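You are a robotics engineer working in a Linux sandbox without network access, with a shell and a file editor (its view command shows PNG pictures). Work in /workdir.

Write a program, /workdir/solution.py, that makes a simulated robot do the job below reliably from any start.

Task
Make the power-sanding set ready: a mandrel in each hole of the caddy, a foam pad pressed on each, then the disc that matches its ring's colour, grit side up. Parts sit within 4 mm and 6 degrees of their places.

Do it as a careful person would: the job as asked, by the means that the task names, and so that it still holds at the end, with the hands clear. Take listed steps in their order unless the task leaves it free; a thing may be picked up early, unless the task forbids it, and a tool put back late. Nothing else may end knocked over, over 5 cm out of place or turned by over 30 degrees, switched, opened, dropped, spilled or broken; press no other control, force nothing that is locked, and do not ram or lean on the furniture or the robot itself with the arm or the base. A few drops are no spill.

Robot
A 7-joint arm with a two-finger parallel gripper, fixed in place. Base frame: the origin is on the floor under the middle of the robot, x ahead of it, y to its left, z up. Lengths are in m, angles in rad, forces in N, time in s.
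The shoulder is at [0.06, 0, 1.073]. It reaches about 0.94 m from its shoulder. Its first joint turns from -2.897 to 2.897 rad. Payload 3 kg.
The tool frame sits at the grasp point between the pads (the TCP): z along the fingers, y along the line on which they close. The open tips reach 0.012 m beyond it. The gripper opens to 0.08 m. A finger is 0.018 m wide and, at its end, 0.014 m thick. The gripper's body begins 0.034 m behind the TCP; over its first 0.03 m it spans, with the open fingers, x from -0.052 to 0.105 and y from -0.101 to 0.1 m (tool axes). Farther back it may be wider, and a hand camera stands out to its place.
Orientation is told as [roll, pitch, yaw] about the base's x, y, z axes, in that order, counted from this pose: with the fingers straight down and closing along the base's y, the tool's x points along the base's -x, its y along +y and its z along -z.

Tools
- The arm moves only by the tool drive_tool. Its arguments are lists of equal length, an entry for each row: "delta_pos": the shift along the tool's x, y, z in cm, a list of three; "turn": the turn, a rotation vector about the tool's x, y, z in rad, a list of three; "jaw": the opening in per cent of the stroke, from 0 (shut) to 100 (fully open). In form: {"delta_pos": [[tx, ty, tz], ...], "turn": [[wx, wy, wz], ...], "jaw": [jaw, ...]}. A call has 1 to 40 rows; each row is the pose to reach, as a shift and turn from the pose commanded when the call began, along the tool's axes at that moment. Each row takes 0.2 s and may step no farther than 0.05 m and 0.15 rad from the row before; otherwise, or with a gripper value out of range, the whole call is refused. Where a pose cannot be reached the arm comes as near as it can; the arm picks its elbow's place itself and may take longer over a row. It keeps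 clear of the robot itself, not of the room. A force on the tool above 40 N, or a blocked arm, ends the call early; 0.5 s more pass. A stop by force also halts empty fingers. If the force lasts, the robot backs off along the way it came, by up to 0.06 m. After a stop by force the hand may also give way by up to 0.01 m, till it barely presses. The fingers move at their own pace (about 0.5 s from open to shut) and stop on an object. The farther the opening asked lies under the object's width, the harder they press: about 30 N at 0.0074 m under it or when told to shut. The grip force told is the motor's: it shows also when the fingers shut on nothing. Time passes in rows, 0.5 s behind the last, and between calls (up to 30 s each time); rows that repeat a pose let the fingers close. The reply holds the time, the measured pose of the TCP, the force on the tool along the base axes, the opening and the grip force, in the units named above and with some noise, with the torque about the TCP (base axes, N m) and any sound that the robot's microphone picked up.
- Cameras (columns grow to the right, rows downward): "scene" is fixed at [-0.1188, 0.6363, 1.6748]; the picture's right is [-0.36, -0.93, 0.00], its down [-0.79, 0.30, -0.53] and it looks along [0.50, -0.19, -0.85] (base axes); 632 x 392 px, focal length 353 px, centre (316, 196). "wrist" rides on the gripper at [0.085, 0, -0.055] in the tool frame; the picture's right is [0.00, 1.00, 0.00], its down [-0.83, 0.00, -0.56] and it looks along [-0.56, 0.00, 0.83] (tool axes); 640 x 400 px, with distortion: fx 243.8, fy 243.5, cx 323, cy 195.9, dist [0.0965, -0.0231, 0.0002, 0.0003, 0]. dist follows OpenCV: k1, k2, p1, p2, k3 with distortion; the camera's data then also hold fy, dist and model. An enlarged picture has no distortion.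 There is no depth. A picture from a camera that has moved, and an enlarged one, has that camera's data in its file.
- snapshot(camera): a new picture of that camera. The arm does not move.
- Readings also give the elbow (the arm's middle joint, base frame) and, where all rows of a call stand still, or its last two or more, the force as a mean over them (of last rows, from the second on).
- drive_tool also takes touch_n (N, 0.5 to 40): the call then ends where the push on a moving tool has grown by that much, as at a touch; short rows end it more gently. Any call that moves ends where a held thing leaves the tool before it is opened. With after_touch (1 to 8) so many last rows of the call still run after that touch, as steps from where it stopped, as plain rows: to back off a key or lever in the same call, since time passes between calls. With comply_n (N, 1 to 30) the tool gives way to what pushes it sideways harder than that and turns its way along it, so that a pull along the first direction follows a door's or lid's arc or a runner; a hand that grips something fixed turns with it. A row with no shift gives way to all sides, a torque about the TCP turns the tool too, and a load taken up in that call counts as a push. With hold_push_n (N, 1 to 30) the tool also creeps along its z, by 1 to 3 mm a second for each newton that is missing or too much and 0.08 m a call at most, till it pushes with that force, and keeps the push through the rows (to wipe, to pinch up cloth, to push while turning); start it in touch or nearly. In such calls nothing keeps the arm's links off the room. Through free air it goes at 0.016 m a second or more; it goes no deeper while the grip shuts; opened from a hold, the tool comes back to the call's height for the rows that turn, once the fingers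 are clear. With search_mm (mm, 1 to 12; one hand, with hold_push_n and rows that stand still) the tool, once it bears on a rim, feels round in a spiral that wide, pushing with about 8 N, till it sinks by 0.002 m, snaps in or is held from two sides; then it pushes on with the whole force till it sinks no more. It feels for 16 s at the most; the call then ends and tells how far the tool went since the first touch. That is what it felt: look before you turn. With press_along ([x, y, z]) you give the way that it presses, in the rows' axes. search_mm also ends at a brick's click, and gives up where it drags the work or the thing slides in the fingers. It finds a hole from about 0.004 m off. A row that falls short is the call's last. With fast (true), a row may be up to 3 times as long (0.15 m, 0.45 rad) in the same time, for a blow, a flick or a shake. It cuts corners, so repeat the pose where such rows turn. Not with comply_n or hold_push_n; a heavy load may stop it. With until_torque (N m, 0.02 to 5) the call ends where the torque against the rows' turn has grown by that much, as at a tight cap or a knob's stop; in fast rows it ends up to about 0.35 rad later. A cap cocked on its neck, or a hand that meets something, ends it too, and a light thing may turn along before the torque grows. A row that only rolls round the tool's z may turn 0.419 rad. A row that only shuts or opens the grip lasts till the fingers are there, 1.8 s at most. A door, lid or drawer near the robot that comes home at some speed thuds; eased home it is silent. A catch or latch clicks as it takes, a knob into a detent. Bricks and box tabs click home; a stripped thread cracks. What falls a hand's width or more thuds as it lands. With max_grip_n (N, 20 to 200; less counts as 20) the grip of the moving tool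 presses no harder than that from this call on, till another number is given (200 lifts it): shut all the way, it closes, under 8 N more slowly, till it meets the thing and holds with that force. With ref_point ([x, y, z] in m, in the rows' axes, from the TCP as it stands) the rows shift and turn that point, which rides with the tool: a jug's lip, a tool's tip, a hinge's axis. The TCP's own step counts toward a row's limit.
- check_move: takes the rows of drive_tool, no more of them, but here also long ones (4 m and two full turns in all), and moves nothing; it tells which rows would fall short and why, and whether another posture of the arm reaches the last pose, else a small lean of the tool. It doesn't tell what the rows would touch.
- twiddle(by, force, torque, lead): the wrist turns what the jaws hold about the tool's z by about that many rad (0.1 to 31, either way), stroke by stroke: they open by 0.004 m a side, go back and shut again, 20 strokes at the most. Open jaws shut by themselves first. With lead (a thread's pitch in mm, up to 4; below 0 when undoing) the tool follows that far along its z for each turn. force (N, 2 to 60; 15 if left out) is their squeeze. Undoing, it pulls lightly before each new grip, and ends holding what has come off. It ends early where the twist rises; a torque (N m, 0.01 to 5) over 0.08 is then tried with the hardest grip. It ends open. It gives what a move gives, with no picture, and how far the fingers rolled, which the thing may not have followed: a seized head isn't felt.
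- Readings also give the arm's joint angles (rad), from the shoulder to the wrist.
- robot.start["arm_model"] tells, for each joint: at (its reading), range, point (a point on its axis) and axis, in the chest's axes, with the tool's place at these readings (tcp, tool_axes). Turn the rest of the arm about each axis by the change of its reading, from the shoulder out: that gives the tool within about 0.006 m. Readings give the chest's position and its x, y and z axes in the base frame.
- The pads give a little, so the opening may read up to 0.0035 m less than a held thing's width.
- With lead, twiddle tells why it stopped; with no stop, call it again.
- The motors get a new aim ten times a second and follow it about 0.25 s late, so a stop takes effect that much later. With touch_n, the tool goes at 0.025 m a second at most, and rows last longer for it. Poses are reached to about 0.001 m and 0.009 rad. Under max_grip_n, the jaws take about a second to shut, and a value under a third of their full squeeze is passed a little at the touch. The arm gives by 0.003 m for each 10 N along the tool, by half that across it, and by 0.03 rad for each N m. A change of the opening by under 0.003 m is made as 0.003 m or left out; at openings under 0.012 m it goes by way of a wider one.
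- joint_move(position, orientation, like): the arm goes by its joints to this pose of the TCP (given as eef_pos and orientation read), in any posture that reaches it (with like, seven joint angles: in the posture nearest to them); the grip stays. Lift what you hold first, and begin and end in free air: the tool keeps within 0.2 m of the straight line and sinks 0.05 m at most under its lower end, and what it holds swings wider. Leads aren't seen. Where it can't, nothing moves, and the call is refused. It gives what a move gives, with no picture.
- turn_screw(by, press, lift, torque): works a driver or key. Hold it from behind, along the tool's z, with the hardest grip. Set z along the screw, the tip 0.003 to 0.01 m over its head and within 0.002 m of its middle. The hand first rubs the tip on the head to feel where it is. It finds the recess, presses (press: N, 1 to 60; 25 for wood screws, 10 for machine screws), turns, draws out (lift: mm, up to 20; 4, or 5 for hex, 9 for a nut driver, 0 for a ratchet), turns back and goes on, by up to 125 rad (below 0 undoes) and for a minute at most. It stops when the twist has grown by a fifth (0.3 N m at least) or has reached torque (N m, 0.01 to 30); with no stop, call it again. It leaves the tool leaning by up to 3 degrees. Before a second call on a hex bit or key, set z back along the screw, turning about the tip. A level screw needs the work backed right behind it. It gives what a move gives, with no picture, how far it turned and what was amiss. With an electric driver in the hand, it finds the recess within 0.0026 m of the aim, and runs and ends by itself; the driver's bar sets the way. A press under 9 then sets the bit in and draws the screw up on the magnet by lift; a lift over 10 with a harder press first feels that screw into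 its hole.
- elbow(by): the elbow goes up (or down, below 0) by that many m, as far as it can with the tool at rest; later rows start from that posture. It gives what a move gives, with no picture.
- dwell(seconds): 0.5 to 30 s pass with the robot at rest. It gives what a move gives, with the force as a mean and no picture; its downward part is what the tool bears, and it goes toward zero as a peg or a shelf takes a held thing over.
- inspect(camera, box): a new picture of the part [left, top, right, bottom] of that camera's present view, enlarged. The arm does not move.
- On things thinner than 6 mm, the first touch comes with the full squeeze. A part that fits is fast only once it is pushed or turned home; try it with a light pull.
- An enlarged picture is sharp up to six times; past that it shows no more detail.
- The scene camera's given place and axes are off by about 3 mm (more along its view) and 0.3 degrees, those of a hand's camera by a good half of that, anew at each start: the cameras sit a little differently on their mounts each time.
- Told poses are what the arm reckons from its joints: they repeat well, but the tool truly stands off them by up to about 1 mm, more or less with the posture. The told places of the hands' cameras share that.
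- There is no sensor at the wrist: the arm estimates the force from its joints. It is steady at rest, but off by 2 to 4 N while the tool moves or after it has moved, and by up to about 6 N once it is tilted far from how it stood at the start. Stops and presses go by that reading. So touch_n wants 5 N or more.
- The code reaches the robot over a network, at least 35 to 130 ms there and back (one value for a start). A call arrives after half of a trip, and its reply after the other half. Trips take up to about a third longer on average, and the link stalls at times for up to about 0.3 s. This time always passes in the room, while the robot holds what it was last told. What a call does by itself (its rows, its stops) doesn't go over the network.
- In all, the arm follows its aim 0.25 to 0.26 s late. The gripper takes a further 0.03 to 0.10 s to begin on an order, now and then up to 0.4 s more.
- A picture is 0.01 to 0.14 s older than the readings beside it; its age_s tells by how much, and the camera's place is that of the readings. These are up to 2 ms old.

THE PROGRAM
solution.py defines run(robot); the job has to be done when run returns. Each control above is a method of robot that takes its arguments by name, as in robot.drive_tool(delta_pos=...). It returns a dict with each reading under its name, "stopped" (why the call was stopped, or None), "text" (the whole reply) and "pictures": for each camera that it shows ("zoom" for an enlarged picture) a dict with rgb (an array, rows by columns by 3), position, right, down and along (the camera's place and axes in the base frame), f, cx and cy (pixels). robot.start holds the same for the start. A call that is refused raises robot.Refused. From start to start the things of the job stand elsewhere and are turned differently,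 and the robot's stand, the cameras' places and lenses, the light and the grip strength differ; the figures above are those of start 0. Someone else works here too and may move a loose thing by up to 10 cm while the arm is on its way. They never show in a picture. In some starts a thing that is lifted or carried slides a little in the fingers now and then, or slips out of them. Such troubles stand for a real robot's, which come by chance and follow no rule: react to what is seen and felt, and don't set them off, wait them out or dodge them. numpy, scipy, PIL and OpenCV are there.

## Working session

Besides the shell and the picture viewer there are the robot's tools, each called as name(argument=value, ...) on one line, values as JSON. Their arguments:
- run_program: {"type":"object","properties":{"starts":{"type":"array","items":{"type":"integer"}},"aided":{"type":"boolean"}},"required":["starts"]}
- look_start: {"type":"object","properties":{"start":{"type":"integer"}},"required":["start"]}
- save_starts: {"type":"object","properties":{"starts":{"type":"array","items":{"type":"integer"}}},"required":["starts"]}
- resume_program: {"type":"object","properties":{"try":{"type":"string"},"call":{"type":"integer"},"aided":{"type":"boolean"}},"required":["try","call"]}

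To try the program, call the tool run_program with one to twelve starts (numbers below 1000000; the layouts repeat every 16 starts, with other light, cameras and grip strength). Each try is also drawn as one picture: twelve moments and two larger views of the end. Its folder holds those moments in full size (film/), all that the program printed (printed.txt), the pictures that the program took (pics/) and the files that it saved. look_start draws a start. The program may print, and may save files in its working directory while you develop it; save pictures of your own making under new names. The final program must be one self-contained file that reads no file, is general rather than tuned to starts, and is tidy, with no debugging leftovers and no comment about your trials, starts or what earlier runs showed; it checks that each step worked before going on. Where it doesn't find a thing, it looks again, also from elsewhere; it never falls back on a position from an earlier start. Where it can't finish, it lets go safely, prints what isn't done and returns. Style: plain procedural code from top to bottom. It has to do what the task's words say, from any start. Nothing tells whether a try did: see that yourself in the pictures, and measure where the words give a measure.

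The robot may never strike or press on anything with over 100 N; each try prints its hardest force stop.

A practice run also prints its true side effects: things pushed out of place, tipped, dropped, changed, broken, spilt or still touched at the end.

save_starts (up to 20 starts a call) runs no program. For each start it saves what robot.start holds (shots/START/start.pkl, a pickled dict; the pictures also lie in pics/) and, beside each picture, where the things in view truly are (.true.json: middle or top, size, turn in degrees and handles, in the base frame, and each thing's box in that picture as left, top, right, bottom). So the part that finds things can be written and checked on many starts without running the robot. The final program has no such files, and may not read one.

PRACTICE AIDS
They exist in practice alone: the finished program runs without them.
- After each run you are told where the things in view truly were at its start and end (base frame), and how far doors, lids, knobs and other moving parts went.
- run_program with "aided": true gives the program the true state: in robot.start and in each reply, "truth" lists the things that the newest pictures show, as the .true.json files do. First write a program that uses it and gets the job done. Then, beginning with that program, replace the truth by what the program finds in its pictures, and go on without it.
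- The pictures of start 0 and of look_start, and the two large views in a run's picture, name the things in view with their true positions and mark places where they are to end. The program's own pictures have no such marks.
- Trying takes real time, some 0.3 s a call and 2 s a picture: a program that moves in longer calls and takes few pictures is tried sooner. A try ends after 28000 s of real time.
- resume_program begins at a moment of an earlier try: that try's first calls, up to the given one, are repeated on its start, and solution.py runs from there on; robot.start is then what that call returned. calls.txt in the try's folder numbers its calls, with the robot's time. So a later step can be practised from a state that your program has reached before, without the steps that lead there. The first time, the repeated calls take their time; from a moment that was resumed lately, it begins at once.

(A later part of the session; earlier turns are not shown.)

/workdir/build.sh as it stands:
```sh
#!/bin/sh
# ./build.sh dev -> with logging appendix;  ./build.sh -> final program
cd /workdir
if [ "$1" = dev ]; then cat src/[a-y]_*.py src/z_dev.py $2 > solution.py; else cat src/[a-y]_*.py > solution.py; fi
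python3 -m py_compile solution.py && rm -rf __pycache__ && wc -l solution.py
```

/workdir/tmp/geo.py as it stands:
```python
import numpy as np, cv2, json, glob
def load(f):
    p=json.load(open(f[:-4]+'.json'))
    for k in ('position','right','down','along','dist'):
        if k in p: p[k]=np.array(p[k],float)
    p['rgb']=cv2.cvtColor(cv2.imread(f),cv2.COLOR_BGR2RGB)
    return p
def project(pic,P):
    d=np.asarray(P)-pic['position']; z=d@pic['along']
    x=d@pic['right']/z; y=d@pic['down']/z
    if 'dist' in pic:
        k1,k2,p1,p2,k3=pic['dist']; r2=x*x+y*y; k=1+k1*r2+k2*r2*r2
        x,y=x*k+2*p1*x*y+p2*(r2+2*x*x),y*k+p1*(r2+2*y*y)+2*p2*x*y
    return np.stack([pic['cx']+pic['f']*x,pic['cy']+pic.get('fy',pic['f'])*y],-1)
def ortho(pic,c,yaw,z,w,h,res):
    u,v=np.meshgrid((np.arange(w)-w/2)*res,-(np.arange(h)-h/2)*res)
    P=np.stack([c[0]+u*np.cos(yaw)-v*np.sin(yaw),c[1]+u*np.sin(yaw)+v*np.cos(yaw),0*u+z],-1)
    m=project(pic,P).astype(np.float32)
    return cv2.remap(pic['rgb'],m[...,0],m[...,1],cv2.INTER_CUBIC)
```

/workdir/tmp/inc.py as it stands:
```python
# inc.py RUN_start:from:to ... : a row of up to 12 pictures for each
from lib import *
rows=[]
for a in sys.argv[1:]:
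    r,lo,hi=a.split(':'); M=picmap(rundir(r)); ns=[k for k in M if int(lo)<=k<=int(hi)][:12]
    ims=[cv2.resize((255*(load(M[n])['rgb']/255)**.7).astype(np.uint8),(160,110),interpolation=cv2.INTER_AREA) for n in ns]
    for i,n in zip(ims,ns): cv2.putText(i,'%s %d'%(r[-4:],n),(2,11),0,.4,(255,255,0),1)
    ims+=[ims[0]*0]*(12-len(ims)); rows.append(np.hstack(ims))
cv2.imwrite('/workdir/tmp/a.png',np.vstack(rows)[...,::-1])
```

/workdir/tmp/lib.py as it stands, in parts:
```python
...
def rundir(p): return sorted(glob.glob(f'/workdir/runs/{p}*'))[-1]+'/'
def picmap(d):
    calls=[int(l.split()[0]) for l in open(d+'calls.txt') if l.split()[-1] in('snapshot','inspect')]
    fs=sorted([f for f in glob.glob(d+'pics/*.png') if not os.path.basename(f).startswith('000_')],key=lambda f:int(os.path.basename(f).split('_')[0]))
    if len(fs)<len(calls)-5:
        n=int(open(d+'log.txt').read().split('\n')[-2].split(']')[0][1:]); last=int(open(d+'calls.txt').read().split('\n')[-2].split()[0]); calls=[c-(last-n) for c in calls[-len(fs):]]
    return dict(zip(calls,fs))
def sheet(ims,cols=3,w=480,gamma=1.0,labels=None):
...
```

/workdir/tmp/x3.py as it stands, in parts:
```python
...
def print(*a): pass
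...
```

View /workdir/tmp/a.png

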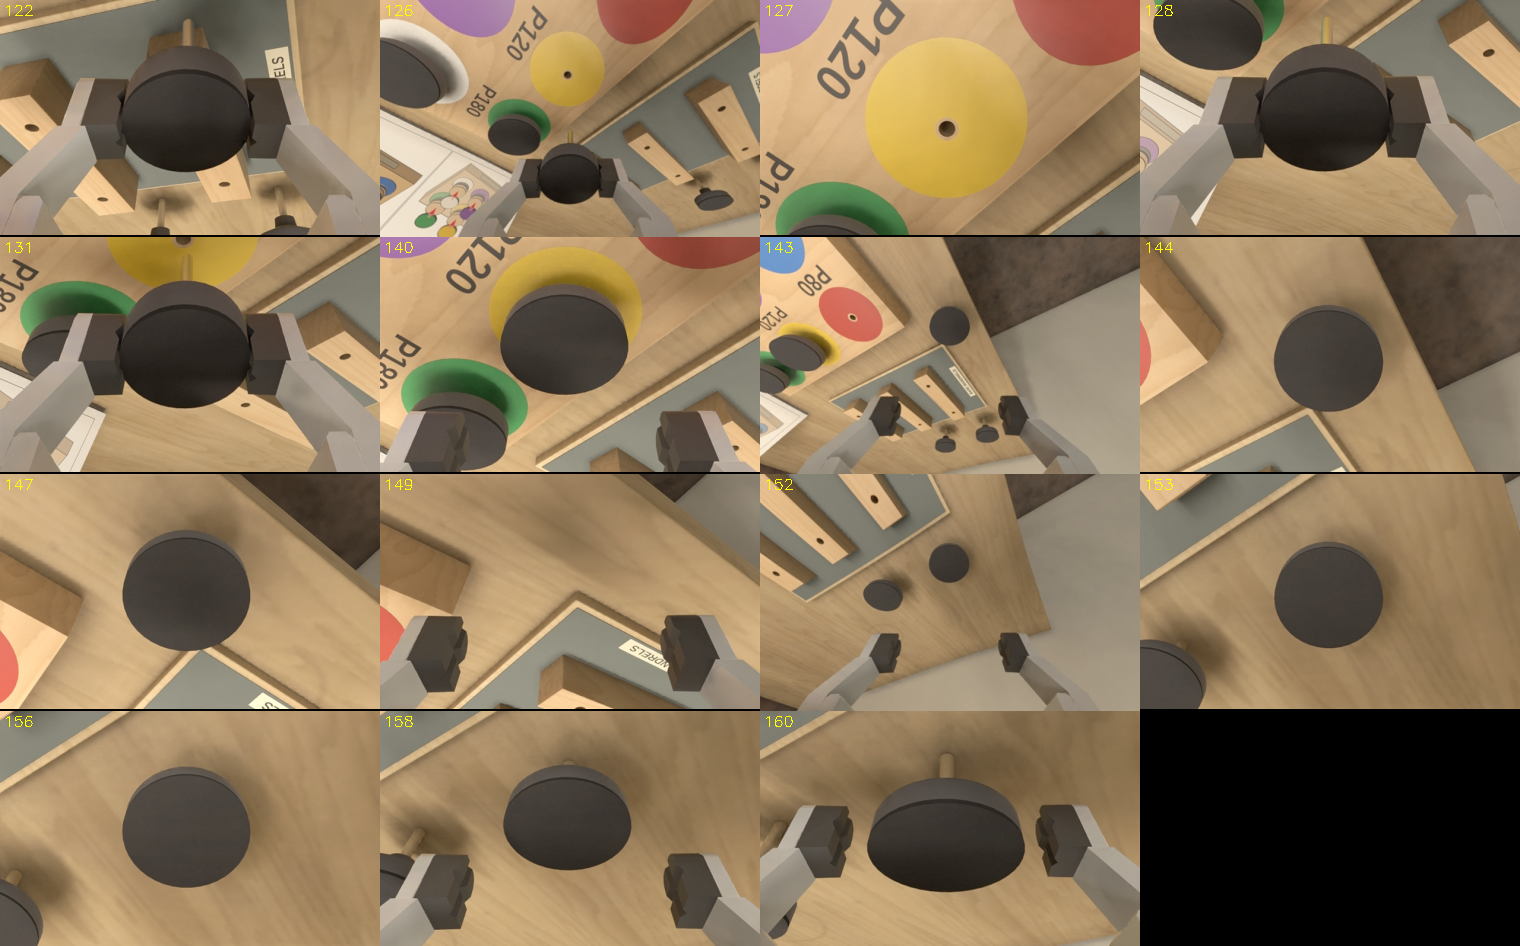

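```bash
cd /workdir; cat src/z_dev.py; cat tmp/lg.sh tmp/ev.sh; cat runs/068_start3013/printed.txt; ./build.sh dev
```

```text
# ---- development log (not part of the final program)
import json as _json, time as _time, traceback as _tb
_DROP = {}; _rng = np.random.default_rng()
_T = []; _LOG = []; _J = [None]; _N = [0]
def _log(*a): _LOG.append('[%d] ' % _N[0] + ' '.join(str(x) for x in a))
def _f(v, k=1e3): return np.round(np.array(v) * k, 1).tolist()
def _tilt(a): return round(np.degrees(angle_between(a, UP)), 1)
_TR = {'mandrel': 'sanding mandrel', 'pad': 'foam pad', 'disc': 'abrasive disc'}
def _true(kind, top, axis):
    mid = top - axis * (0.0235 if kind == 'mandrel' else THICKNESS[kind] / 2)
    T = [t for t in _T if t['name'] == _TR[kind]]
    if not T: return ''
    t = min(T, key=lambda t: np.linalg.norm(mid - t['centre']))
    if np.linalg.norm(mid - t['centre']) > 0.03: return ''
    return 'ERR %s truetilt %s' % (_f(mid - t['centre']), t['tilt'])
class _Robot:
    def __init__(s, r): s._r = r; s.start = r.start; s.Refused = r.Refused
    def __getattr__(s, name):
        def call(**k):
            _N[0] += 1
            if name == 'drive_tool' and _DROP and _J[0].held and is_holding(_J[0]) and len(k) == 3:
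                way = np.linalg.norm(np.diff([[0, 0, 0]] + k['delta_pos'], axis=0), axis=1) / 100
                hits = np.flatnonzero(_rng.random(len(way)) < _DROP.get(_J[0].held.kind, 0) * (way + 0.004) * (way > 0.001))
                if len(hits):
                    n = hits[0]
                    k = dict(delta_pos=k['delta_pos'][:n + 1] + [k['delta_pos'][n]] * 3, turn=k['turn'][:n + 1] + [k['turn'][n]] * 3, jaw=k['jaw'][:n] + [68 if _J[0].held.kind != 'disc' else 70] * 4)
                    r = s._r.drive_tool(**k); r['stopped'] = 'INJECTED DROP of %s' % _J[0].held.colour
                    _log('  STOP', r['stopped'], r['eef_pos'], r.get('heard'))
                    return r
            try: r = getattr(s._r, name)(**k)
            except s.Refused as e:
                _log('  REFUSED FAILED', name, str(e)[:100]); raise
            if name == 'check_move':
                if 'would fall short' in r: _log('  check_move', len(k['jaw']), r['text'][17:40], r['text'][r['text'].index('('):][:110])
                return r
            if name == 'joint_move': _log('  JOINT_MOVE', r['joint angles'])
            if r.get('truth'): _T[:] = r['truth']
            extra = {q: r[q] for q in r if 'sound' in q or 'hear' in q}
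            if r.get('stopped') or extra: _log('  STOP', name, (r['stopped'] or '')[:110], extra, r.get('eef_pos'), r.get('gripper_width'))
            return r
        return call
def _wrap(name, show):
    f = globals()[name]
    def g(*a, **k):
        r = f(*a, **k); m = show(r, *a, **k)
        if m: _log(name, m)
        return r
    globals()[name] = g
_last = [None]
_fp = fit_part
_nf = [0]; _best = [0]
def fit_part(*a, **k):
    r = _fp(*a, **k); _last[0] = r; _nf[0] += 1; _best[0] = max(_best[0], r.share); return r
_wrap('note', lambda r, job, reply: _J.__setitem__(0, job))
_wrap('study_table', lambda r, job: 'FAILED' if not r else 'caddy %s %s card %s' % (_f(job.caddy), ''.join(c[0] for c in job.rings), bool(job.card)))
_wrap('plan_grasp', lambda r, job, p: '%s %s at %s tilt %s -> ' % (p.kind, p.colour, _f(p.top), _tilt(p.axis)) + ('None' if r is None else 'lean %.0f yaw %.0f gap %.1f stretch %.3f cost %.2f' % (np.degrees(np.arctan2(-r.grip.axis[0], -r.grip.axis[2])), np.degrees(coordinates(r.position, r.axes)[6] - azimuth(r.position)), r.gap * 1e3, stretch_of(r.position, r.axes), r.cost)))
_wrap('fit_topmost', lambda r, *a: _last.__setitem__(0, r))
_wrap('measure_part', lambda r, *a: _last.__setitem__(0, r))
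_hsv = [None]
_wrap('median_colour', lambda r, *a: _hsv.__setitem__(0, np.round(r, 2).tolist()))
_wrap('remeasure', lambda r, job, p, v: '  %s %s %d views share %.2f at %s tilt %s %s' % (r, p.colour, len(v), _last[0].share, _f(p.top), _tilt(p.axis), _true(p.kind, p.top, p.axis)))
_wrap('identify', lambda r, job, p: '%s %s at %s tilt %s %s' % (p.kind, p.colour, _f(p.top), _tilt(p.axis), _true(p.kind, p.top, p.axis)))
_wrap('grasp_holds', lambda r, *a: None if r else '  no')
_wrap('reach_for', lambda r, job, p, v: '  %s share %.2f q %s' % (r is not None, _last[0].share, _f(job.reading['joint angles'], 1)))
_wrap('measure_held', lambda r, job: '  %s%s share %.2f top %s axis %s w %.1f f %.0f %s' % (r, ' MULTI' if _nf[0] > 3 else '', _best[0], _f(job.held.top), _f(job.held.axis[:2], 57.3), job.reading['gripper_width'] * 1e3, job.reading['gripper_force'], _true(job.held.kind, job.position + job.axes @ job.held.top, job.axes @ job.held.axis)))
_wrap('measure_seat', lambda r, job, h: '  hole %d %s' % (h, None if r is None else _f(r - seat_of(job, h))))
_aim = [None]
_wrap('measure_seat', lambda r, job, h: _aim.__setitem__(0, r))
def _bias(r, job, h, p, *a):
    if _aim[0] is None or _last[0].share < .6: return None
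    y = unit(job.axes[:, 1] * [1, 1, 0]); x = np.cross(UP, y); d = _last[0].top - _aim[0]; e = _aim[0] - top_at(hole_places(job.caddy)[h], p.kind); _aim[0] = None
    return 'BIAS %s %.2f %.2f %.2f aim %.2f %.2f %.2f lean %.0f' % (p.kind, 1e3 * d @ x, 1e3 * d @ y, 1e3 * d[2], 1e3 * e @ x, 1e3 * e @ y, 1e3 * e[2], np.degrees(np.arcsin(job.axes[2, 0])))
_wrap('is_seated', _bias)
_wrap('lower_mandrel', lambda r, job, p, a: '  %s off %s' % (r, _f(job.position - p)))
_wrap('lower_flat', lambda r, job, p, a, t: '  off %s' % _f(job.position - p))
_wrap('is_seated', lambda r, job, h, p, *a: '  %s hole %d share %.2f off %s tilt %s %s' % (r, h, _last[0].share, _f(_last[0].top - top_at(hole_places(job.caddy)[h], p.kind)), _tilt(_last[0].axis), _true(p.kind, _last[0].top, _last[0].axis)))
_wrap('press', lambda r, job, h: '  %s' % r)
_wrap('travel', lambda r, job, p, a, g=None: None if r else 'FAILED to %s at %s q %s' % (_f(p), _f(job.position), _f(job.reading['joint angles'], 1)))
_wrap('survey', lambda r, job: 'loose %s stacks %s trays %d' % ([sum(p.kind == k for p in job.loose) for k in KINDS], [len(s) for s in job.stacks], len(job.trays)))
_wrap('look_round', lambda r, job, p: 'loose %s' % [sum(p.kind == k for p in job.loose) for k in KINDS])
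_cs = [None]
_wrap('fit_caddy', lambda r, *a: _cs.__setitem__(0, r))
_wrap('follow_caddy', lambda r, job, v: '  %s share %.2f moved %.1f' % (r, _cs[0][1], 1e3 * np.linalg.norm(hole_places(_cs[0][0]) - hole_places(job.caddy), axis=1).max()) + (' NOW %s' % _f(job.caddy) if _cs[0][0] is job.caddy else ''))
_wrap('set_aside', lambda r, job: 'at %s' % _f(job.position))
_wrap('seat', lambda r, job: None if r is not None else 'FAILED holding %s at %s' % (is_holding(job), _f(job.position)))
_wrap('mend_posture', lambda r, job: None)
_wrap('stay', lambda r, job, rows=3, **k: k and '  %s F %s z %.4f' % (list(k), _f(r, 1), job.position[2]))
import pickle as _pk, copy as _cp
_DUMP = []
_lk = look
def look(job, *a, **k):
    v = _lk(job, *a, **k); _nf[0] = 0; _best[0] = 0
    _DUMP.append(_cp.deepcopy(dict(call=_N[0], who=_tb.extract_stack()[-2].name, truth=list(_T), reading={q: job.reading[q] for q in ('gripper_width', 'gripper_force')},
                      job={q: x for q, x in vars(job).items() if q not in ('robot', 'reading', 'camera')})))
    return v
_run = run
def run(robot):
    t0 = _time.process_time()
    try:
        _run(_Robot(robot))
    except Exception:
        _log(_tb.format_exc()); print(_tb.format_exc()[-600:])
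    finally:
        _log('stacks', [len(s) for s in _J[0].stacks])
        _log('end: clock', _J[0].reading['clock'], 'cpu %.0f' % (_time.process_time() - t0))
        if _T: _log('RESULT', _judge())
        open('log.txt', 'w').write('\n'.join(_LOG) + '\n')
        _pk.dump(_DUMP, open('dump.pkl', 'wb'))
def _judge():
    out = []; job = _J[0]
    lists = [e['truth'] for e in _DUMP[::-1][:14]]
    c = [t for T in lists for t in T if t['name'] == 'mandrel caddy'][0]; y = np.radians(c['yaw'])
    worst = 0; tilt = 0
    for place in hole_places(np.array([*(np.array(c['centre']) + 0.008 * heading(y + np.pi / 2)), y])):
        row = ''
        for kind, z in zip(KINDS, (0.776, 0.805, 0.8135)):
            near = [t for T in lists for t in T if t['name'] == _TR[kind] and np.linalg.norm(np.array(t['centre'])[:2] - place[:2]) < 0.02]
            if not near: row += '?'; continue
            e = np.linalg.norm(np.array(near[0]['centre']) - [*place[:2], z]); worst = max(worst, e); tilt = max(tilt, near[0]['tilt'])
            row += str(min(9, int(round(e * 1e3))))
        out.append(row)
    return '%s worst %.1f mm %d deg' % (' '.join(out), worst * 1e3, tilt)
#!/bin/sh
# lg.sh RUN from to
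awk -v a=$2 -v b=$3 '{n=substr($1,2,length($1)-2)+0; if(n>=a&&n<=b) print}' $(ls -d /workdir/runs/$1* | tail -1)/log.txt | sed 's/the commanded pose[^{]*//; s/stopped in row//; s/drive_tool//; s/   */ /g' | cut -c1-${4:-190}
#!/bin/sh
# ev.sh RUN from to : the story of the loose parts
/workdir/tmp/lg.sh $1 $2 $3 200 | grep "TOSS\|plan_grasp\|remeasure False\|set_aside\|FAILED\|look_round\|survey\|is_seated [TF]\|reach_for False\|heard\|limit\|NOW\|JOINT" | sed 's/mandrel black //; s/ERR.*true/T/; s/stretch [0-9.]* //; s/share //; s/\.[0-9]\([],]\)/\1/g; s/plan_grasp/pg/; s/remeasure/rm/; s/views//; s/ q \[.*//; s/look_round loose/lr/' | cut -c1-${4:-110}
1905 solution.py
```

run_program(starts=[3013], aided=true)

```text
start 3013: the program ran to its end; ended at 846 s after 752 calls; force stops 0; side effects: none; picture: runs/069_start3013/film.png
truly, at the start (base frame, m): mandrel caddy middle [0.394, 0.28, 0.758], turned -149.0 degrees; sanding mandrel middle [0.091, 0.592, 0.763], turned 165.0 degrees; foam pad middle [0.498, 0.053, 0.755], turned 71.0 degrees; abrasive disc middle [0.739, 0.2, 0.76], turned -47.0 degrees; foam pad middle [0.594, -0.019, 0.755], turned 36.0 degrees; abrasive disc middle [0.627, 0.208, 0.76], turned -47.0 degrees; sanding mandrel middle [0.169, 0.667, 0.763], turned -49.0 degrees; foam pad middle [0.651, -0.075, 0.751], turned -109.0 degrees; abrasive disc middle [0.794, 0.139, 0.76], turned -47.0 degrees; sanding mandrel middle [0.274, 0.478, 0.772], turned -49.0 degrees; foam pad middle [0.571, 0.156, 0.755], turned -47.0 degrees; abrasive disc middle [0.739, 0.088, 0.76], turned -47.0 degrees; sanding mandrel middle [0.239, 0.577, 0.772], turned -105.0 degrees; foam pad middle [0.627, 0.096, 0.755], turned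 -47.0 degrees; abrasive disc middle [0.683, 0.148, 0.76], turned -47.0 degrees; sanding mandrel middle [0.338, 0.534, 0.772], turned -49.0 degrees
truly, at the end (base frame, m): mandrel caddy middle [0.393, 0.276, 0.758], turned -147.0 degrees; sanding mandrel middle [0.305, 0.265, 0.776], turned 125.0 degrees; foam pad middle [0.49, 0.275, 0.805], turned 102.0 degrees; abrasive disc middle [0.489, 0.274, 0.814], turned -32.0 degrees; sanding mandrel middle [0.422, 0.231, 0.776], turned 63.0 degrees; foam pad middle [0.355, 0.188, 0.805], turned 73.0 degrees; abrasive disc middle [0.423, 0.231, 0.813], turned -39.0 degrees; sanding mandrel middle [0.355, 0.188, 0.776], turned -71.0 degrees; foam pad middle [0.372, 0.31, 0.805], turned -78.0 degrees; abrasive disc middle [0.354, 0.188, 0.814], turned -25.0 degrees; sanding mandrel middle [0.44, 0.351, 0.776], turned -70.0 degrees; foam pad middle [0.44, 0.352, 0.805], turned -46.0 degrees; abrasive disc middle [0.439, 0.352, 0.814], turned -2.0 degrees; sanding mandrel middle [0.372, 0.309, 0.776], turned -127.0 degrees; foam pad middle [0.305, 0.265, 0.805], turned -24.0 degrees; abrasive disc middle [0.373, 0.309, 0.814], turned 21.0 degrees
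```

```bash
cd /workdir; ./build.sh; cmp solution.py tmp/final_v2.py && echo FINAL; grep -n "STOP\|NOW\|FAILED\|RESULT\|study_table" runs/069_start3013/log.txt | cut -c1-220; python3 - <<'E'
for r in ('068','069'):
    L=[l.split() for l in open('/workdir/runs/%s_start3013/calls.txt'%r)]
    s='';t0=0
    for n,t,_,name in L:
        t=float(t)
        s+= {'snapshot':'\n%s S'%n,'inspect':' Z','check_move':' c','drive_tool':' %.1f'%(t-t0)}.get(name,' '+name); t0=t
    open('/tmp/%s.txt'%r,'w').write(s)
E
cat /tmp/068.txt
```

```text
1781 solution.py
FINAL
1:[29] study_table caddy [398.9, 271.8, 776.0, 3694.0] rygbpw card True
40:[146]   STOP drive_tool stopped in row 6: the force on the tool changed by as much as was asked; the commanded pose now lies on the ro {} [0.3747, 0.3111, 0.7967] 0.0348
69:[222] follow_caddy   True share 0.93 moved 0.0 NOW [397.2, 269.2, 776.0, 3715.2]
82:[252]   STOP drive_tool stopped in row 5: the force on the tool changed by as much as was asked; the commanded pose now lies on the ro {} [0.354, 0.1877, 0.7972] 0.0351
91:[268]   STOP drive_tool stopped in row 4: the held thing left the tool; the commanded pose is now the measured one {} [0.5717, 0.1546, 0.7633] 0.0319
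108:[307]   STOP drive_tool stopped in row 4: the held thing left the tool; the commanded pose is now the measured one {} [0.4983, 0.0519, 0.7654] 0.033
114:[319]   STOP drive_tool stopped in row 6: the force on the tool changed by as much as was asked; the commanded pose now lies on the ro {} [0.4898, 0.2723, 0.8154] 0.0367
131:[358]   STOP drive_tool stopped in row 5: the force on the tool changed by as much as was asked; the commanded pose now lies on the ro {} [0.3715, 0.3089, 0.8138] 0.0363
148:[397]   STOP drive_tool stopped in row 5: the force on the tool changed by as much as was asked; the commanded pose now lies on the ro {} [0.4233, 0.2319, 0.8154] 0.0367
165:[436]   STOP drive_tool stopped in row 6: the force on the tool changed by as much as was asked; the commanded pose now lies on the ro {} [0.3059, 0.2663, 0.8153] 0.0367
182:[475]   STOP drive_tool stopped in row 6: the force on the tool changed by as much as was asked; the commanded pose now lies on the ro {} [0.3556, 0.1891, 0.8145] 0.0367
294:[752] RESULT ?11 1?1 112 111 121 11? worst 2.2 mm 0 deg

1 S c 3.2
4 S
5 S 1.5 c 1.3
9 S
10 S c 2.0
13 S c 3.1
16 S c 4.5 1.3
20 S c 4.1
23 S c 4.0
26 S c 3.3
29 S c 4.6 2.1
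33 S c 2.7
36 S c 1.5
39 S c 3.8
42 S c 1.5
45 S c 4.3
48 S Z c 1.0 Z 5.0 Z 2.0 Z 1.0 2.0 1.2 1.3 Z 1.1 c 2.5
65 S Z Z 1.1 1.8 Z 1.1 1.6 0.9 1.0 1.1 0.9 1.8 2.5 1.4 Z c 2.1
83 S Z c 2.1 Z 5.4 Z 2.1 Z 1.0 2.1 1.1 1.3 Z c 2.7
99 S Z Z 1.1 1.8 Z 1.1 1.6 0.9 1.0 1.1 1.0 1.8 3.0 1.3 Z c 3.2
117 S Z c 3.1 Z 3.7 Z 3.6 Z 1.0 2.0 1.1 1.4 Z 1.1 c 3.0
134 S Z Z 1.0 1.7 Z 1.1 1.4 1.0 0.9 1.4 0.9 1.5 2.6 1.3 Z c 2.8
152 S Z c 1.1 Z 3.6 Z 2.1 Z 1.1 2.4 1.2 1.3 Z 1.1 c 3.8
169 S Z Z 1.1 1.6 Z 1.1 1.5 0.9 0.9 1.2 0.9 1.7 2.6 1.3 Z c 3.7
187 S Z c 0.9 Z 3.6 Z 2.0 Z 1.0 2.0 1.2 1.3 Z 1.1 c 3.7
204 S Z Z 1.3 Z 1.1 1.7 0.9 1.0 1.1 0.9 1.6 2.5 1.4 Z c 3.3
221 S Z c 1.1 Z 5.2 Z 3.6 Z 0.9 2.1 1.1 1.4 Z c 4.3
237 S Z Z 1.1 1.7 Z 1.1 0.9 1.0 1.1 1.0 1.8 2.6 1.3 Z c 3.2
254 S Z c 2.4 Z 3.6 Z 3.1 Z 1.0 0.8 0.6 2.3 1.4 c 1.7
270 S Z c 1.7 Z 3.6 Z 3.0 Z 1.0 1.5 1.2 1.3 Z c 3.8
286 S Z Z 1.2 Z 1.2 1.7 2.4 1.3 Z c 1.4 0.9 1.2 1.1 3.3 1.2 1.9 1.4 1.3 Z c 3.6
309 S Z c 1.2 Z 3.7 Z 2.0 Z 0.9 2.0 1.1 1.4 Z c 3.3
325 S Z Z 1.2 Z 1.0 1.5 2.6 1.3 Z c 1.1 1.0 1.1 1.2 3.3 1.1 2.0 1.1 1.4 Z c 1.7
348 S Z c 1.6 Z 4.5 Z 3.8 Z 1.0 1.3 1.6 1.4 Z c 2.9
364 S Z Z 1.2 Z 1.0 1.6 2.5 1.4 Z c 1.0 0.9 1.2 1.1 3.3 1.2 1.9 1.2 1.3 Z c 2.6
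387 S Z c 1.3 Z 3.7 Z 3.0 Z 1.0 1.8 1.7 1.3 Z c 3.1
403 S Z Z 1.2 Z 1.0 1.5 2.5 1.4 Z c 0.9 1.0 1.1 1.1 3.4 1.1 2.0 1.1 1.4 Z c 2.4
426 S Z c 1.0 Z 4.4 Z 2.0 Z 1.0 2.1 1.1 1.4 Z c 3.3
442 S Z Z 1.2 Z 1.0 1.6 2.3 1.3 Z c 1.0 0.9 1.1 1.2 3.4 1.1 1.9 1.2 1.3 Z c 3.9
465 S Z c 3.9 Z 3.5 Z 2.9 Z 0.9 1.9 1.1 1.3 Z c 3.6
481 S Z Z 1.1 Z 1.0 1.6 2.5 1.3 Z c 0.9 0.9 1.2 1.1 3.4 1.1 2.0 1.1 1.3 Z c 2.4
504 S Z c 1.3 Z 3.6 Z 3.0 Z 1.0 2.0 1.2 1.3 Z c 2.3
520 S Z Z 1.2 Z 1.0 1.0 2.3 1.3 Z c 0.9 0.9 1.2 1.1 3.4 1.1 1.9 1.2 1.3 Z c 2.3
543 S Z c 3.3 Z 3.6 Z 2.0 Z 1.0 1.5 1.1 1.4 Z c 3.5
559 S Z Z 1.2 Z 1.0 0.9 2.2 1.3 Z c 0.9 1.0 1.1 1.2 3.3 1.1 2.0 1.1 1.4 Z c 3.2
582 S Z c 1.0 Z 3.6 Z 2.0 Z 1.0 1.5 1.2 1.3 Z c 3.5
598 S Z Z 1.2 Z 0.9 1.0 2.1 1.3 Z c 1.0 0.9 1.2 1.1 3.3 1.2 1.9 1.2 1.3 Z c 3.1
621 S Z c 1.0 Z 3.6 Z 2.1 Z 1.0 1.5 1.2 1.3 Z c 2.7
637 S Z Z 1.0 1.5 Z 1.0 1.2 1.0 2.3 1.4 Z c 0.9 0.9 1.2 1.1 3.4 1.1 1.9 1.2 1.3 Z c 2.5
662 S Z c 1.2 Z 3.6 Z 2.1 Z 1.0 1.5 1.2 1.3 Z c 3.9
678 S Z Z 1.0 1.5 Z 1.0 1.2 1.0 1.9 1.3 Z c 1.5 0.9 1.1 1.2 3.3 1.2 1.9 1.1 1.4 Z c 3.1
703 S Z c 1.1 Z 3.6 Z 2.8 Z 1.0 1.6 1.1 1.4 Z c 3.7
719 S Z Z 1.2 Z 1.0 1.3 1.1 2.3 1.4 Z c 1.4 1.0 1.1 1.1 3.4 1.1 1.9 1.2 1.3 Z c 1.9 Z c 1.4 Z c 1.4 Z c 2.1 Z c 1.3 Z c 1.3 Z c 2.5
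```

```bash
cd /workdir/tmp; sed -n '252,282p' ../runs/068_start3013/calls.txt | tr '\n' ';'; echo; python3 - <<'E'
from lib import *
M=picmap(rundir('068_start3013'))
ns=[k for k in M if 254<=k<=286]
for n in ns:
    p=load(M[n]); print(n,os.path.basename(M[n]),p['position'],p['along'])
sheet([load(M[n])['rgb'] for n in ns],4,380,.7,ns)
E
./lg.sh 069_start3013 254 312 220
```

```text
252 315.4 s check_move;253 318.6 s drive_tool;254 318.6 s snapshot;255 320.0 s inspect;256 320.5 s check_move;257 322.9 s drive_tool;258 322.9 s inspect;259 326.5 s drive_tool;260 326.6 s inspect;261 329.7 s drive_tool;262 329.8 s inspect;263 330.8 s drive_tool;264 331.6 s drive_tool;265 332.2 s drive_tool;266 334.5 s drive_tool;267 335.9 s drive_tool;268 336.0 s check_move;269 337.7 s drive_tool;270 337.7 s snapshot;271 338.9 s inspect;272 339.4 s check_move;273 341.1 s drive_tool;274 341.2 s inspect;275 344.8 s drive_tool;276 344.8 s inspect;277 347.8 s drive_tool;278 347.8 s inspect;279 348.8 s drive_tool;280 350.3 s drive_tool;281 351.5 s drive_tool;282 352.8 s drive_tool;
254 284_wrist.png [0.636 0.009 0.927] [ 0.544 -0.142 -0.827]
255 285_zoom.png [0.636 0.009 0.927] [ 0.545 -0.142 -0.827]
258 288_zoom.png [0.68  0.057 0.925] [ 0.192 -0.445 -0.875]
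260 291_zoom.png [0.675 0.058 0.855] [ 0.192 -0.444 -0.875]
262 293_zoom.png [0.675 0.059 0.825] [ 0.197 -0.435 -0.879]
270 301_wrist.png [0.556 0.046 0.927] [ 0.282 -0.484 -0.829]
271 302_zoom.png [0.557 0.046 0.927] [ 0.281 -0.484 -0.829]
274 305_zoom.png [0.586 0.045 0.932] [ 0.061 -0.415 -0.908]
276 308_zoom.png [0.584 0.053 0.862] [ 0.053 -0.417 -0.907]
278 310_zoom.png [0.586 0.052 0.834] [ 0.06  -0.398 -0.915]
283 315_zoom.png [0.584 0.052 0.852] [ 0.073 -0.403 -0.912]
286 318_wrist.png [0.412 0.361 0.907] [ 0.392 -0.106 -0.914]
[255] is_seated BIAS mandrel -0.40 0.40 -0.69 aim 0.25 0.11 -0.09 lean 9
[255] is_seated True hole 2 share 0.89 off [-0.4, 0.3, -0.8] tilt 0.6 ERR [0.4, -0.7, -1.3] truetilt 0
[259] remeasure True orange 1 views share 0.87 at [571.7, 155.3, 760.9] tilt 0.2 ERR [0.7, -0.7, -0.1] truetilt 0
[259] plan_grasp pad orange at [571.7, 155.3, 760.9] tilt 0.2 -> lean 0 yaw 66 gap 2.1 stretch 0.459 cost 1.11
[262] remeasure True orange 2 views share 0.93 at [571.9, 155.4, 760.8] tilt 0.4 ERR [0.9, -0.6, -0.2] truetilt 0
[264] remeasure True orange 3 views share 0.91 at [572.0, 155.3, 761.0] tilt 0.3 ERR [0.9, -0.7, 0.0] truetilt 0
[267] reach_for True share 0.89 q [0.4, 0.6, -0.1, 2.2, 0.2, 0.4, -1.3]
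[268] STOP 4: the held thing left the tool; {} [0.5717, 0.1546, 0.7633] 0.0319
[271] measure_held True share 0.92 top [1.3, 0.2, 2.7] axis [0.0, -0.0] w 36.9 f 8 ERR [0.0, -0.4, -0.2] truetilt 0
[274] follow_caddy True share 1.00 moved 1.3
[275] measure_seat hole 3 [0.0, -0.4, 0.4]
[276] measure_held True share 0.92 top [1.5, 0.2, 2.6] axis [-0.1, 0.0] w 36.9 f 9 ERR [0.8, -1.1, -0.1] truetilt 0
[278] measure_held True share 0.96 top [1.7, 0.2, 2.4] axis [-0.3, -0.0] w 36.9 f 9 ERR [1.5, -0.9, 0.4] truetilt 0
[280] lower_flat off [-0.1, -0.1, 0.2]
[283] is_seated BIAS pad 0.49 0.02 0.52 aim 0.61 -1.13 -0.31 lean -0
[283] is_seated True hole 3 share 0.96 off [1.1, -1.1, 0.2] tilt 0.3 ERR [0.5, -0.9, 0.2] truetilt 0
[289] stay ['hold_push_n', 'press_along'] F [-2.0, -4.1, 15.2] z 0.8234
[293] press True
[294] is_seated True hole 3 share 0.94 off [1.3, -0.7, 0.1] tilt 0.3 ERR [0.7, -0.5, 0.1] truetilt 0
[298] remeasure True orange 1 views share 0.91 at [498.1, 51.6, 761.5] tilt 0.4 ERR [0.0, -1.4, 0.5] truetilt 0
[298] plan_grasp pad orange at [498.1, 51.6, 761.5] tilt 0.4 -> lean 10 yaw 38 gap 3.7 stretch 0.346 cost 0.80
[301] remeasure True orange 2 views share 0.86 at [497.9, 51.7, 762.0] tilt 0.9 ERR [-0.2, -1.4, 1.0] truetilt 0
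[303] remeasure True orange 3 views share 0.91 at [498.0, 52.0, 761.7] tilt 0.8 ERR [-0.0, -1.0, 0.7] truetilt 0
[306] reach_for True share 0.92 q [0.3, 0.4, -0.0, 2.5, 0.9, 0.1, -1.5]
[307] STOP 4: the held thing left the tool; {} [0.4983, 0.0519, 0.7654] 0.033
[310] measure_held True share 0.88 top [-0.5, 0.2, 4.3] axis [-9.3, -0.0] w 36.5 f 9 ERR [0.0, -0.5, -0.2] truetilt 0
```

View /workdir/tmp/a.png

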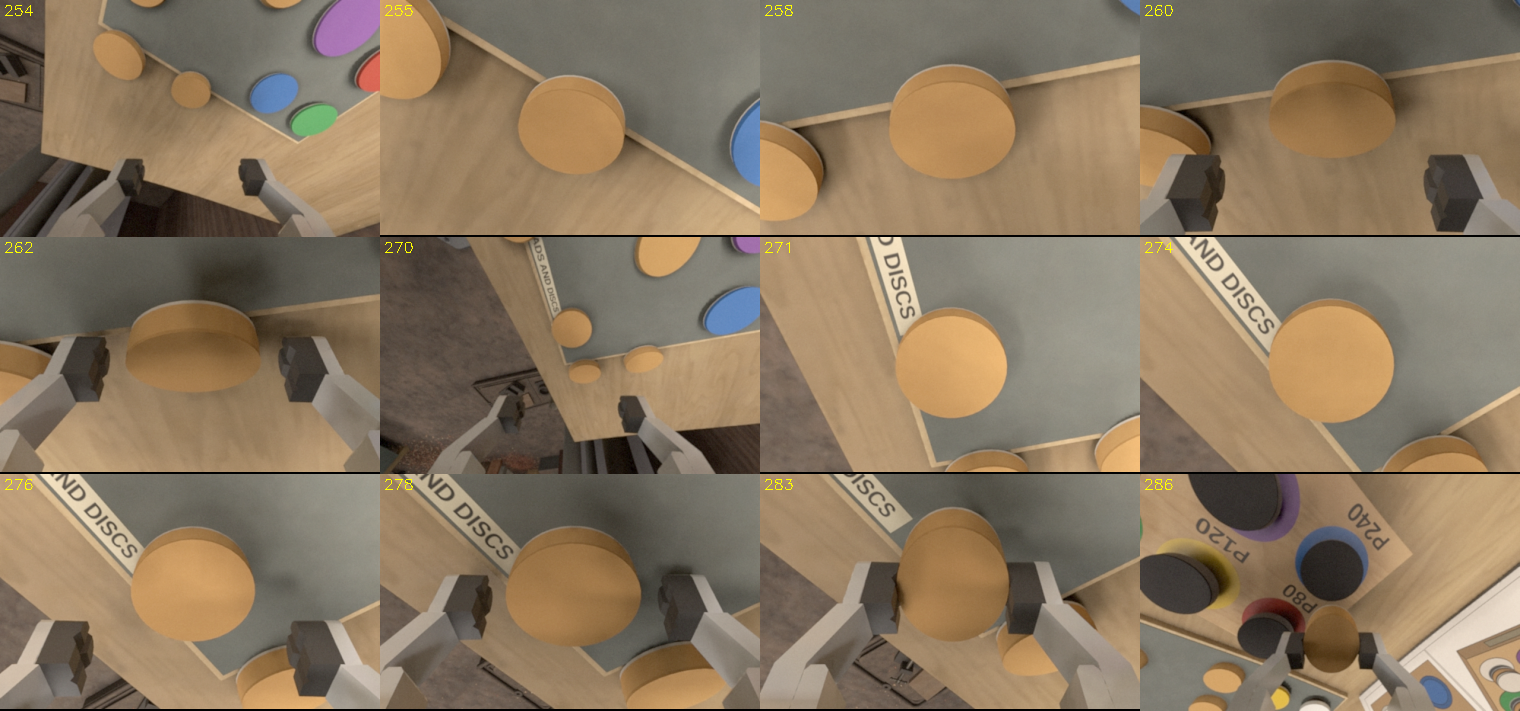

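```bash
cd /workdir; cat > solution.py <<'E'
def run(robot):
    print(robot.start["text"][:900])
    for t in robot.start.get("truth", []):
        if "tray" in t["name"] or "pad" in t["name"]: print(t)
E
```

```text
(no output)
```

resume_program(try="068_start3013", call=264, aided=true)

```text
start 3013: the program ran to its end; ended at 332 s after 0 calls; force stops 1, the hardest at 40 N; side effects: sm pad5 is still touched; picture: runs/070_start3013/film.png
truly, at the start (base frame, m): mandrel caddy middle [0.394, 0.28, 0.758], turned -149.0 degrees; sanding mandrel middle [0.091, 0.592, 0.763], turned 165.0 degrees; foam pad middle [0.498, 0.053, 0.755], turned 71.0 degrees; abrasive disc middle [0.739, 0.2, 0.76], turned -47.0 degrees; foam pad middle [0.594, -0.019, 0.755], turned 36.0 degrees; abrasive disc middle [0.627, 0.208, 0.76], turned -47.0 degrees; sanding mandrel middle [0.169, 0.667, 0.763], turned -49.0 degrees; foam pad middle [0.651, -0.075, 0.751], turned -109.0 degrees; abrasive disc middle [0.794, 0.139, 0.76], turned -47.0 degrees; sanding mandrel middle [0.274, 0.478, 0.772], turned -49.0 degrees; foam pad middle [0.571, 0.156, 0.755], turned -47.0 degrees; abrasive disc middle [0.739, 0.088, 0.76], turned -47.0 degrees; sanding mandrel middle [0.239, 0.577, 0.772], turned -105.0 degrees; foam pad middle [0.627, 0.096, 0.755], turned -47.0 degrees; abrasive disc middle [0.683, 0.148, 0.76], turned -47.0 degrees; sanding mandrel middle [0.338, 0.534, 0.772], turned -49.0 degrees
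truly, at the end (base frame, m): mandrel caddy middle [0.394, 0.28, 0.758], turned -149.0 degrees; sanding mandrel middle [0.306, 0.27, 0.776], turned 127.0 degrees; foam pad middle [0.498, 0.053, 0.755], turned 71.0 degrees; abrasive disc middle [0.739, 0.2, 0.76], turned -47.0 degrees; sanding mandrel middle [0.422, 0.233, 0.776], turned 60.0 degrees; foam pad middle [0.594, -0.019, 0.755], turned 36.0 degrees; sanding mandrel middle [0.354, 0.191, 0.776], turned -95.0 degrees; foam pad middle [0.651, -0.075, 0.751], turned -109.0 degrees; foam pad middle [0.571, 0.156, 0.755], turned -47.0 degrees; abrasive disc middle [0.739, 0.088, 0.76], turned -47.0 degrees; sanding mandrel middle [0.49, 0.275, 0.776], turned -79.0 degrees; foam pad middle [0.712, -0.011, 0.752], turned 147.0 degrees; pads and discs board middle [0.651, 0.118, 0.749], turned -47.0 degrees
clock: 331.6
eef_pos: [0.7121, -0.0115, 0.7651]
orientation: [-0.058, 0.093, -1.054]
force: [-0.7, -0.9, 1.7]
mean force: [-0.09, -0.09, 2.66]
torque: [0.04, -0.1, 0.06]
gripper_width: 0.0357
gripper_force: 15.5
joint angles: [0.379, 0.881, -0.463, 1.655, 0.56, 0.845, 0.693]
elbow: [0.3438, 0.0739, 1.2171]
joints allow a turn about the tool's z of: [1.571, -5.061]
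chest position: [-0.0001, -0.0001, 1.0731]
chest axes: [[1.0, 0.0001, 0.0002], [-0.0001, 1.0, 0.0], [-0.0002, 0.0, 1.0]]
stops so far: 1, the hardest at 40 N
stopped in row 1: the force on the tool passed its limit at 40 N (the readings are from after the stop); the commanded pose is now the measured one
{'name': 'foam pad', 'centre': [0.498, 0.053, 0.755], 'size': [0.05, 0.05, 0.012], 'yaw': 71.0, 'tilt': 0, 'foot_top_z': [0.749, 0.761]}
{'name': 'foam pad', 'centre': [0.594, -0.019, 0.755], 'size': [0.05, 0.05, 0.012], 'yaw': 36.0, 'tilt': 0, 'foot_top_z': [0.749, 0.761]}
{'name': 'foam pad', 'centre': [0.651, -0.075, 0.751], 'size': [0.05, 0.05, 0.012], 'yaw': -109.0, 'tilt': 13, 'foot_top_z': [0.738, 0.765]}
{'name': 'foam pad', 'centre': [0.571, 0.156, 0.755], 'size': [0.05, 0.05, 0.012], 'yaw': -47.0, 'tilt': 0, 'foot_top_z': [0.749, 0.761]}
{'name': 'foam pad', 'centre': [0.627, 0.096, 0.755], 'size': [0.05, 0.05, 0.012], 'yaw': -47.0, 'tilt': 0, 'foot_top_z': [0.749, 0.761]}
```

resume_program(try="068_start3013", call=263, aided=true)

```text
start 3013: the program ran to its end; ended at 331 s after 0 calls; force stops 0; side effects: none; picture: runs/071_start3013/film.png
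truly, at the start (base frame, m): mandrel caddy middle [0.394, 0.28, 0.758], turned -149.0 degrees; sanding mandrel middle [0.091, 0.592, 0.763], turned 165.0 degrees; foam pad middle [0.498, 0.053, 0.755], turned 71.0 degrees; abrasive disc middle [0.739, 0.2, 0.76], turned -47.0 degrees; foam pad middle [0.594, -0.019, 0.755], turned 36.0 degrees; abrasive disc middle [0.627, 0.208, 0.76], turned -47.0 degrees; sanding mandrel middle [0.169, 0.667, 0.763], turned -49.0 degrees; foam pad middle [0.651, -0.075, 0.751], turned -109.0 degrees; abrasive disc middle [0.794, 0.139, 0.76], turned -47.0 degrees; sanding mandrel middle [0.274, 0.478, 0.772], turned -49.0 degrees; foam pad middle [0.571, 0.156, 0.755], turned -47.0 degrees; abrasive disc middle [0.739, 0.088, 0.76], turned -47.0 degrees; sanding mandrel middle [0.239, 0.577, 0.772], turned -105.0 degrees; foam pad middle [0.627, 0.096, 0.755], turned -47.0 degrees; abrasive disc middle [0.683, 0.148, 0.76], turned -47.0 degrees; sanding mandrel middle [0.338, 0.534, 0.772], turned -49.0 degrees
truly, at the end (base frame, m): mandrel caddy middle [0.394, 0.28, 0.758], turned -149.0 degrees; sanding mandrel middle [0.306, 0.27, 0.776], turned 127.0 degrees; foam pad middle [0.498, 0.053, 0.755], turned 71.0 degrees; abrasive disc middle [0.739, 0.2, 0.76], turned -47.0 degrees; sanding mandrel middle [0.422, 0.233, 0.776], turned 60.0 degrees; foam pad middle [0.594, -0.019, 0.755], turned 36.0 degrees; sanding mandrel middle [0.354, 0.191, 0.776], turned -95.0 degrees; foam pad middle [0.651, -0.075, 0.751], turned -109.0 degrees; foam pad middle [0.571, 0.156, 0.755], turned -47.0 degrees; abrasive disc middle [0.739, 0.088, 0.76], turned -47.0 degrees; sanding mandrel middle [0.49, 0.275, 0.776], turned -79.0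 degrees; foam pad middle [0.71, -0.01, 0.753], turned 138.0 degrees; pads and discs board middle [0.651, 0.118, 0.749], turned -47.0 degrees
clock: 330.8
eef_pos: [0.712, -0.0121, 0.7626]
orientation: [-0.058, 0.101, -1.053]
force: [0.8, 0.0, 0.2]
torque: [0.12, 0.26, -0.05]
gripper_width: 0.0685
gripper_force: 0.2
joint angles: [0.372, 0.887, -0.457, 1.648, 0.564, 0.85, 0.684]
elbow: [0.345, 0.0721, 1.216]
joints allow a turn about the tool's z of: [1.571, -5.061]
chest position: [0.0001, -0.0001, 1.0731]
chest axes: [[1.0, 0.0, 0.0], [0.0, 1.0, 0.0], [0.0, 0.0, 1.0]]
{'name': 'foam pad', 'centre': [0.498, 0.053, 0.755], 'size': [0.05, 0.05, 0.012], 'yaw': 71.0, 'tilt': 0, 'foot_top_z': [0.749, 0.761]}
{'name': 'foam pad', 'centre': [0.594, -0.019, 0.755], 'size': [0.05, 0.05, 0.012], 'yaw': 36.0, 'tilt': 0, 'foot_top_z': [0.749, 0.761]}
{'name': 'foam pad', 'centre': [0.651, -0.075, 0.751], 'size': [0.05, 0.05, 0.012], 'yaw': -109.0, 'tilt': 13, 'foot_top_z': [0.738, 0.765]}
{'name': 'foam pad', 'centre': [0.571, 0.156, 0.755], 'size': [0.05, 0.05, 0.012], 'yaw': -47.0, 'tilt': 0, 'foot_top_z': [0.749, 0.761]}
{'name': 'foam pad', 'centre': [0.627, 0.096, 0.755], 'size': [0.05, 0.05, 0.012], 'yaw': -47.0, 'tilt': 0, 'foot_top_z': [0.749, 0.761]}
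```

```bash
cd /workdir; ./build.sh; cmp solution.py tmp/final_v2.py && echo FINAL
```

```text
1781 solution.py
FINAL
```

```bash
cd /workdir/tmp; python3 inc.py 068_start3010:210:262 068_start3010:250:300 068_start3012:66:125 068_start3012:235:292 068_start3014:420:462 068_start3014:455:500 068_start3016:285:315 068_start3017:243:270 068_start3019:44:85 068_start3019:247:272 068_start3019:670:725; for s in 3010 3012 3014 3016 3017 3019; do cat ../runs/068_start$s/printed.txt; done
```

```text
(no output)
```

View /workdir/tmp/a.png

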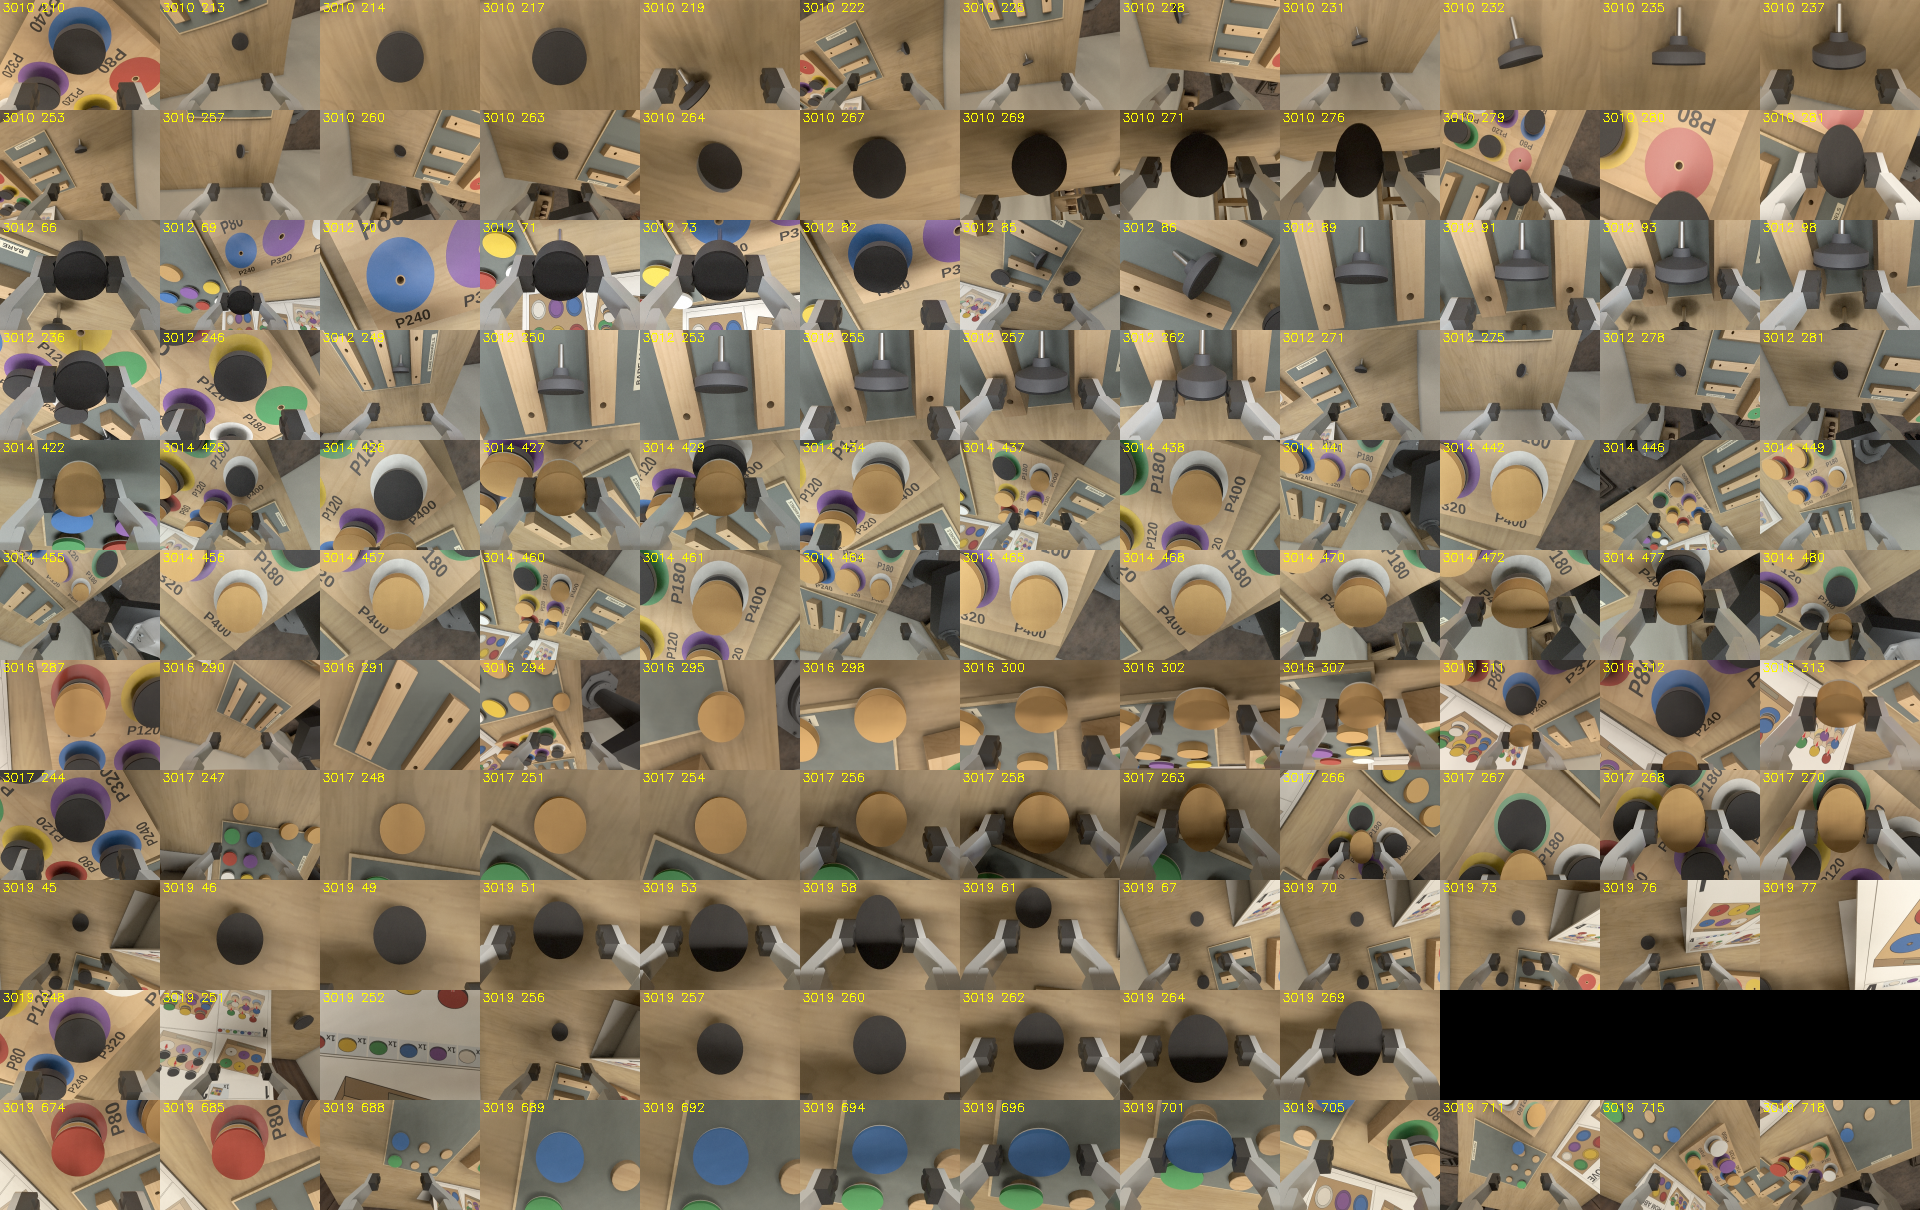

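```bash
cd /workdir/tmp; python3 - <<'E'
from lib import *
ims=[];lab=[]
for r,ns in (('3012',(36,45,48,85,93,98,105,109)),('3014',(429,434,438,477)),('3019',(53,58,61,67,701,705,711,715))):
    M=picmap(rundir('068_start'+r))
    for n in ns:
        k=min(M,key=lambda k:abs(k-n)); ims.append(cv2.resize(load(M[k])['rgb'],(400,260))); lab.append('%s %d'%(r,k))
sheet(ims,4,400,.7,lab)
E
```

```text
(no output)
```

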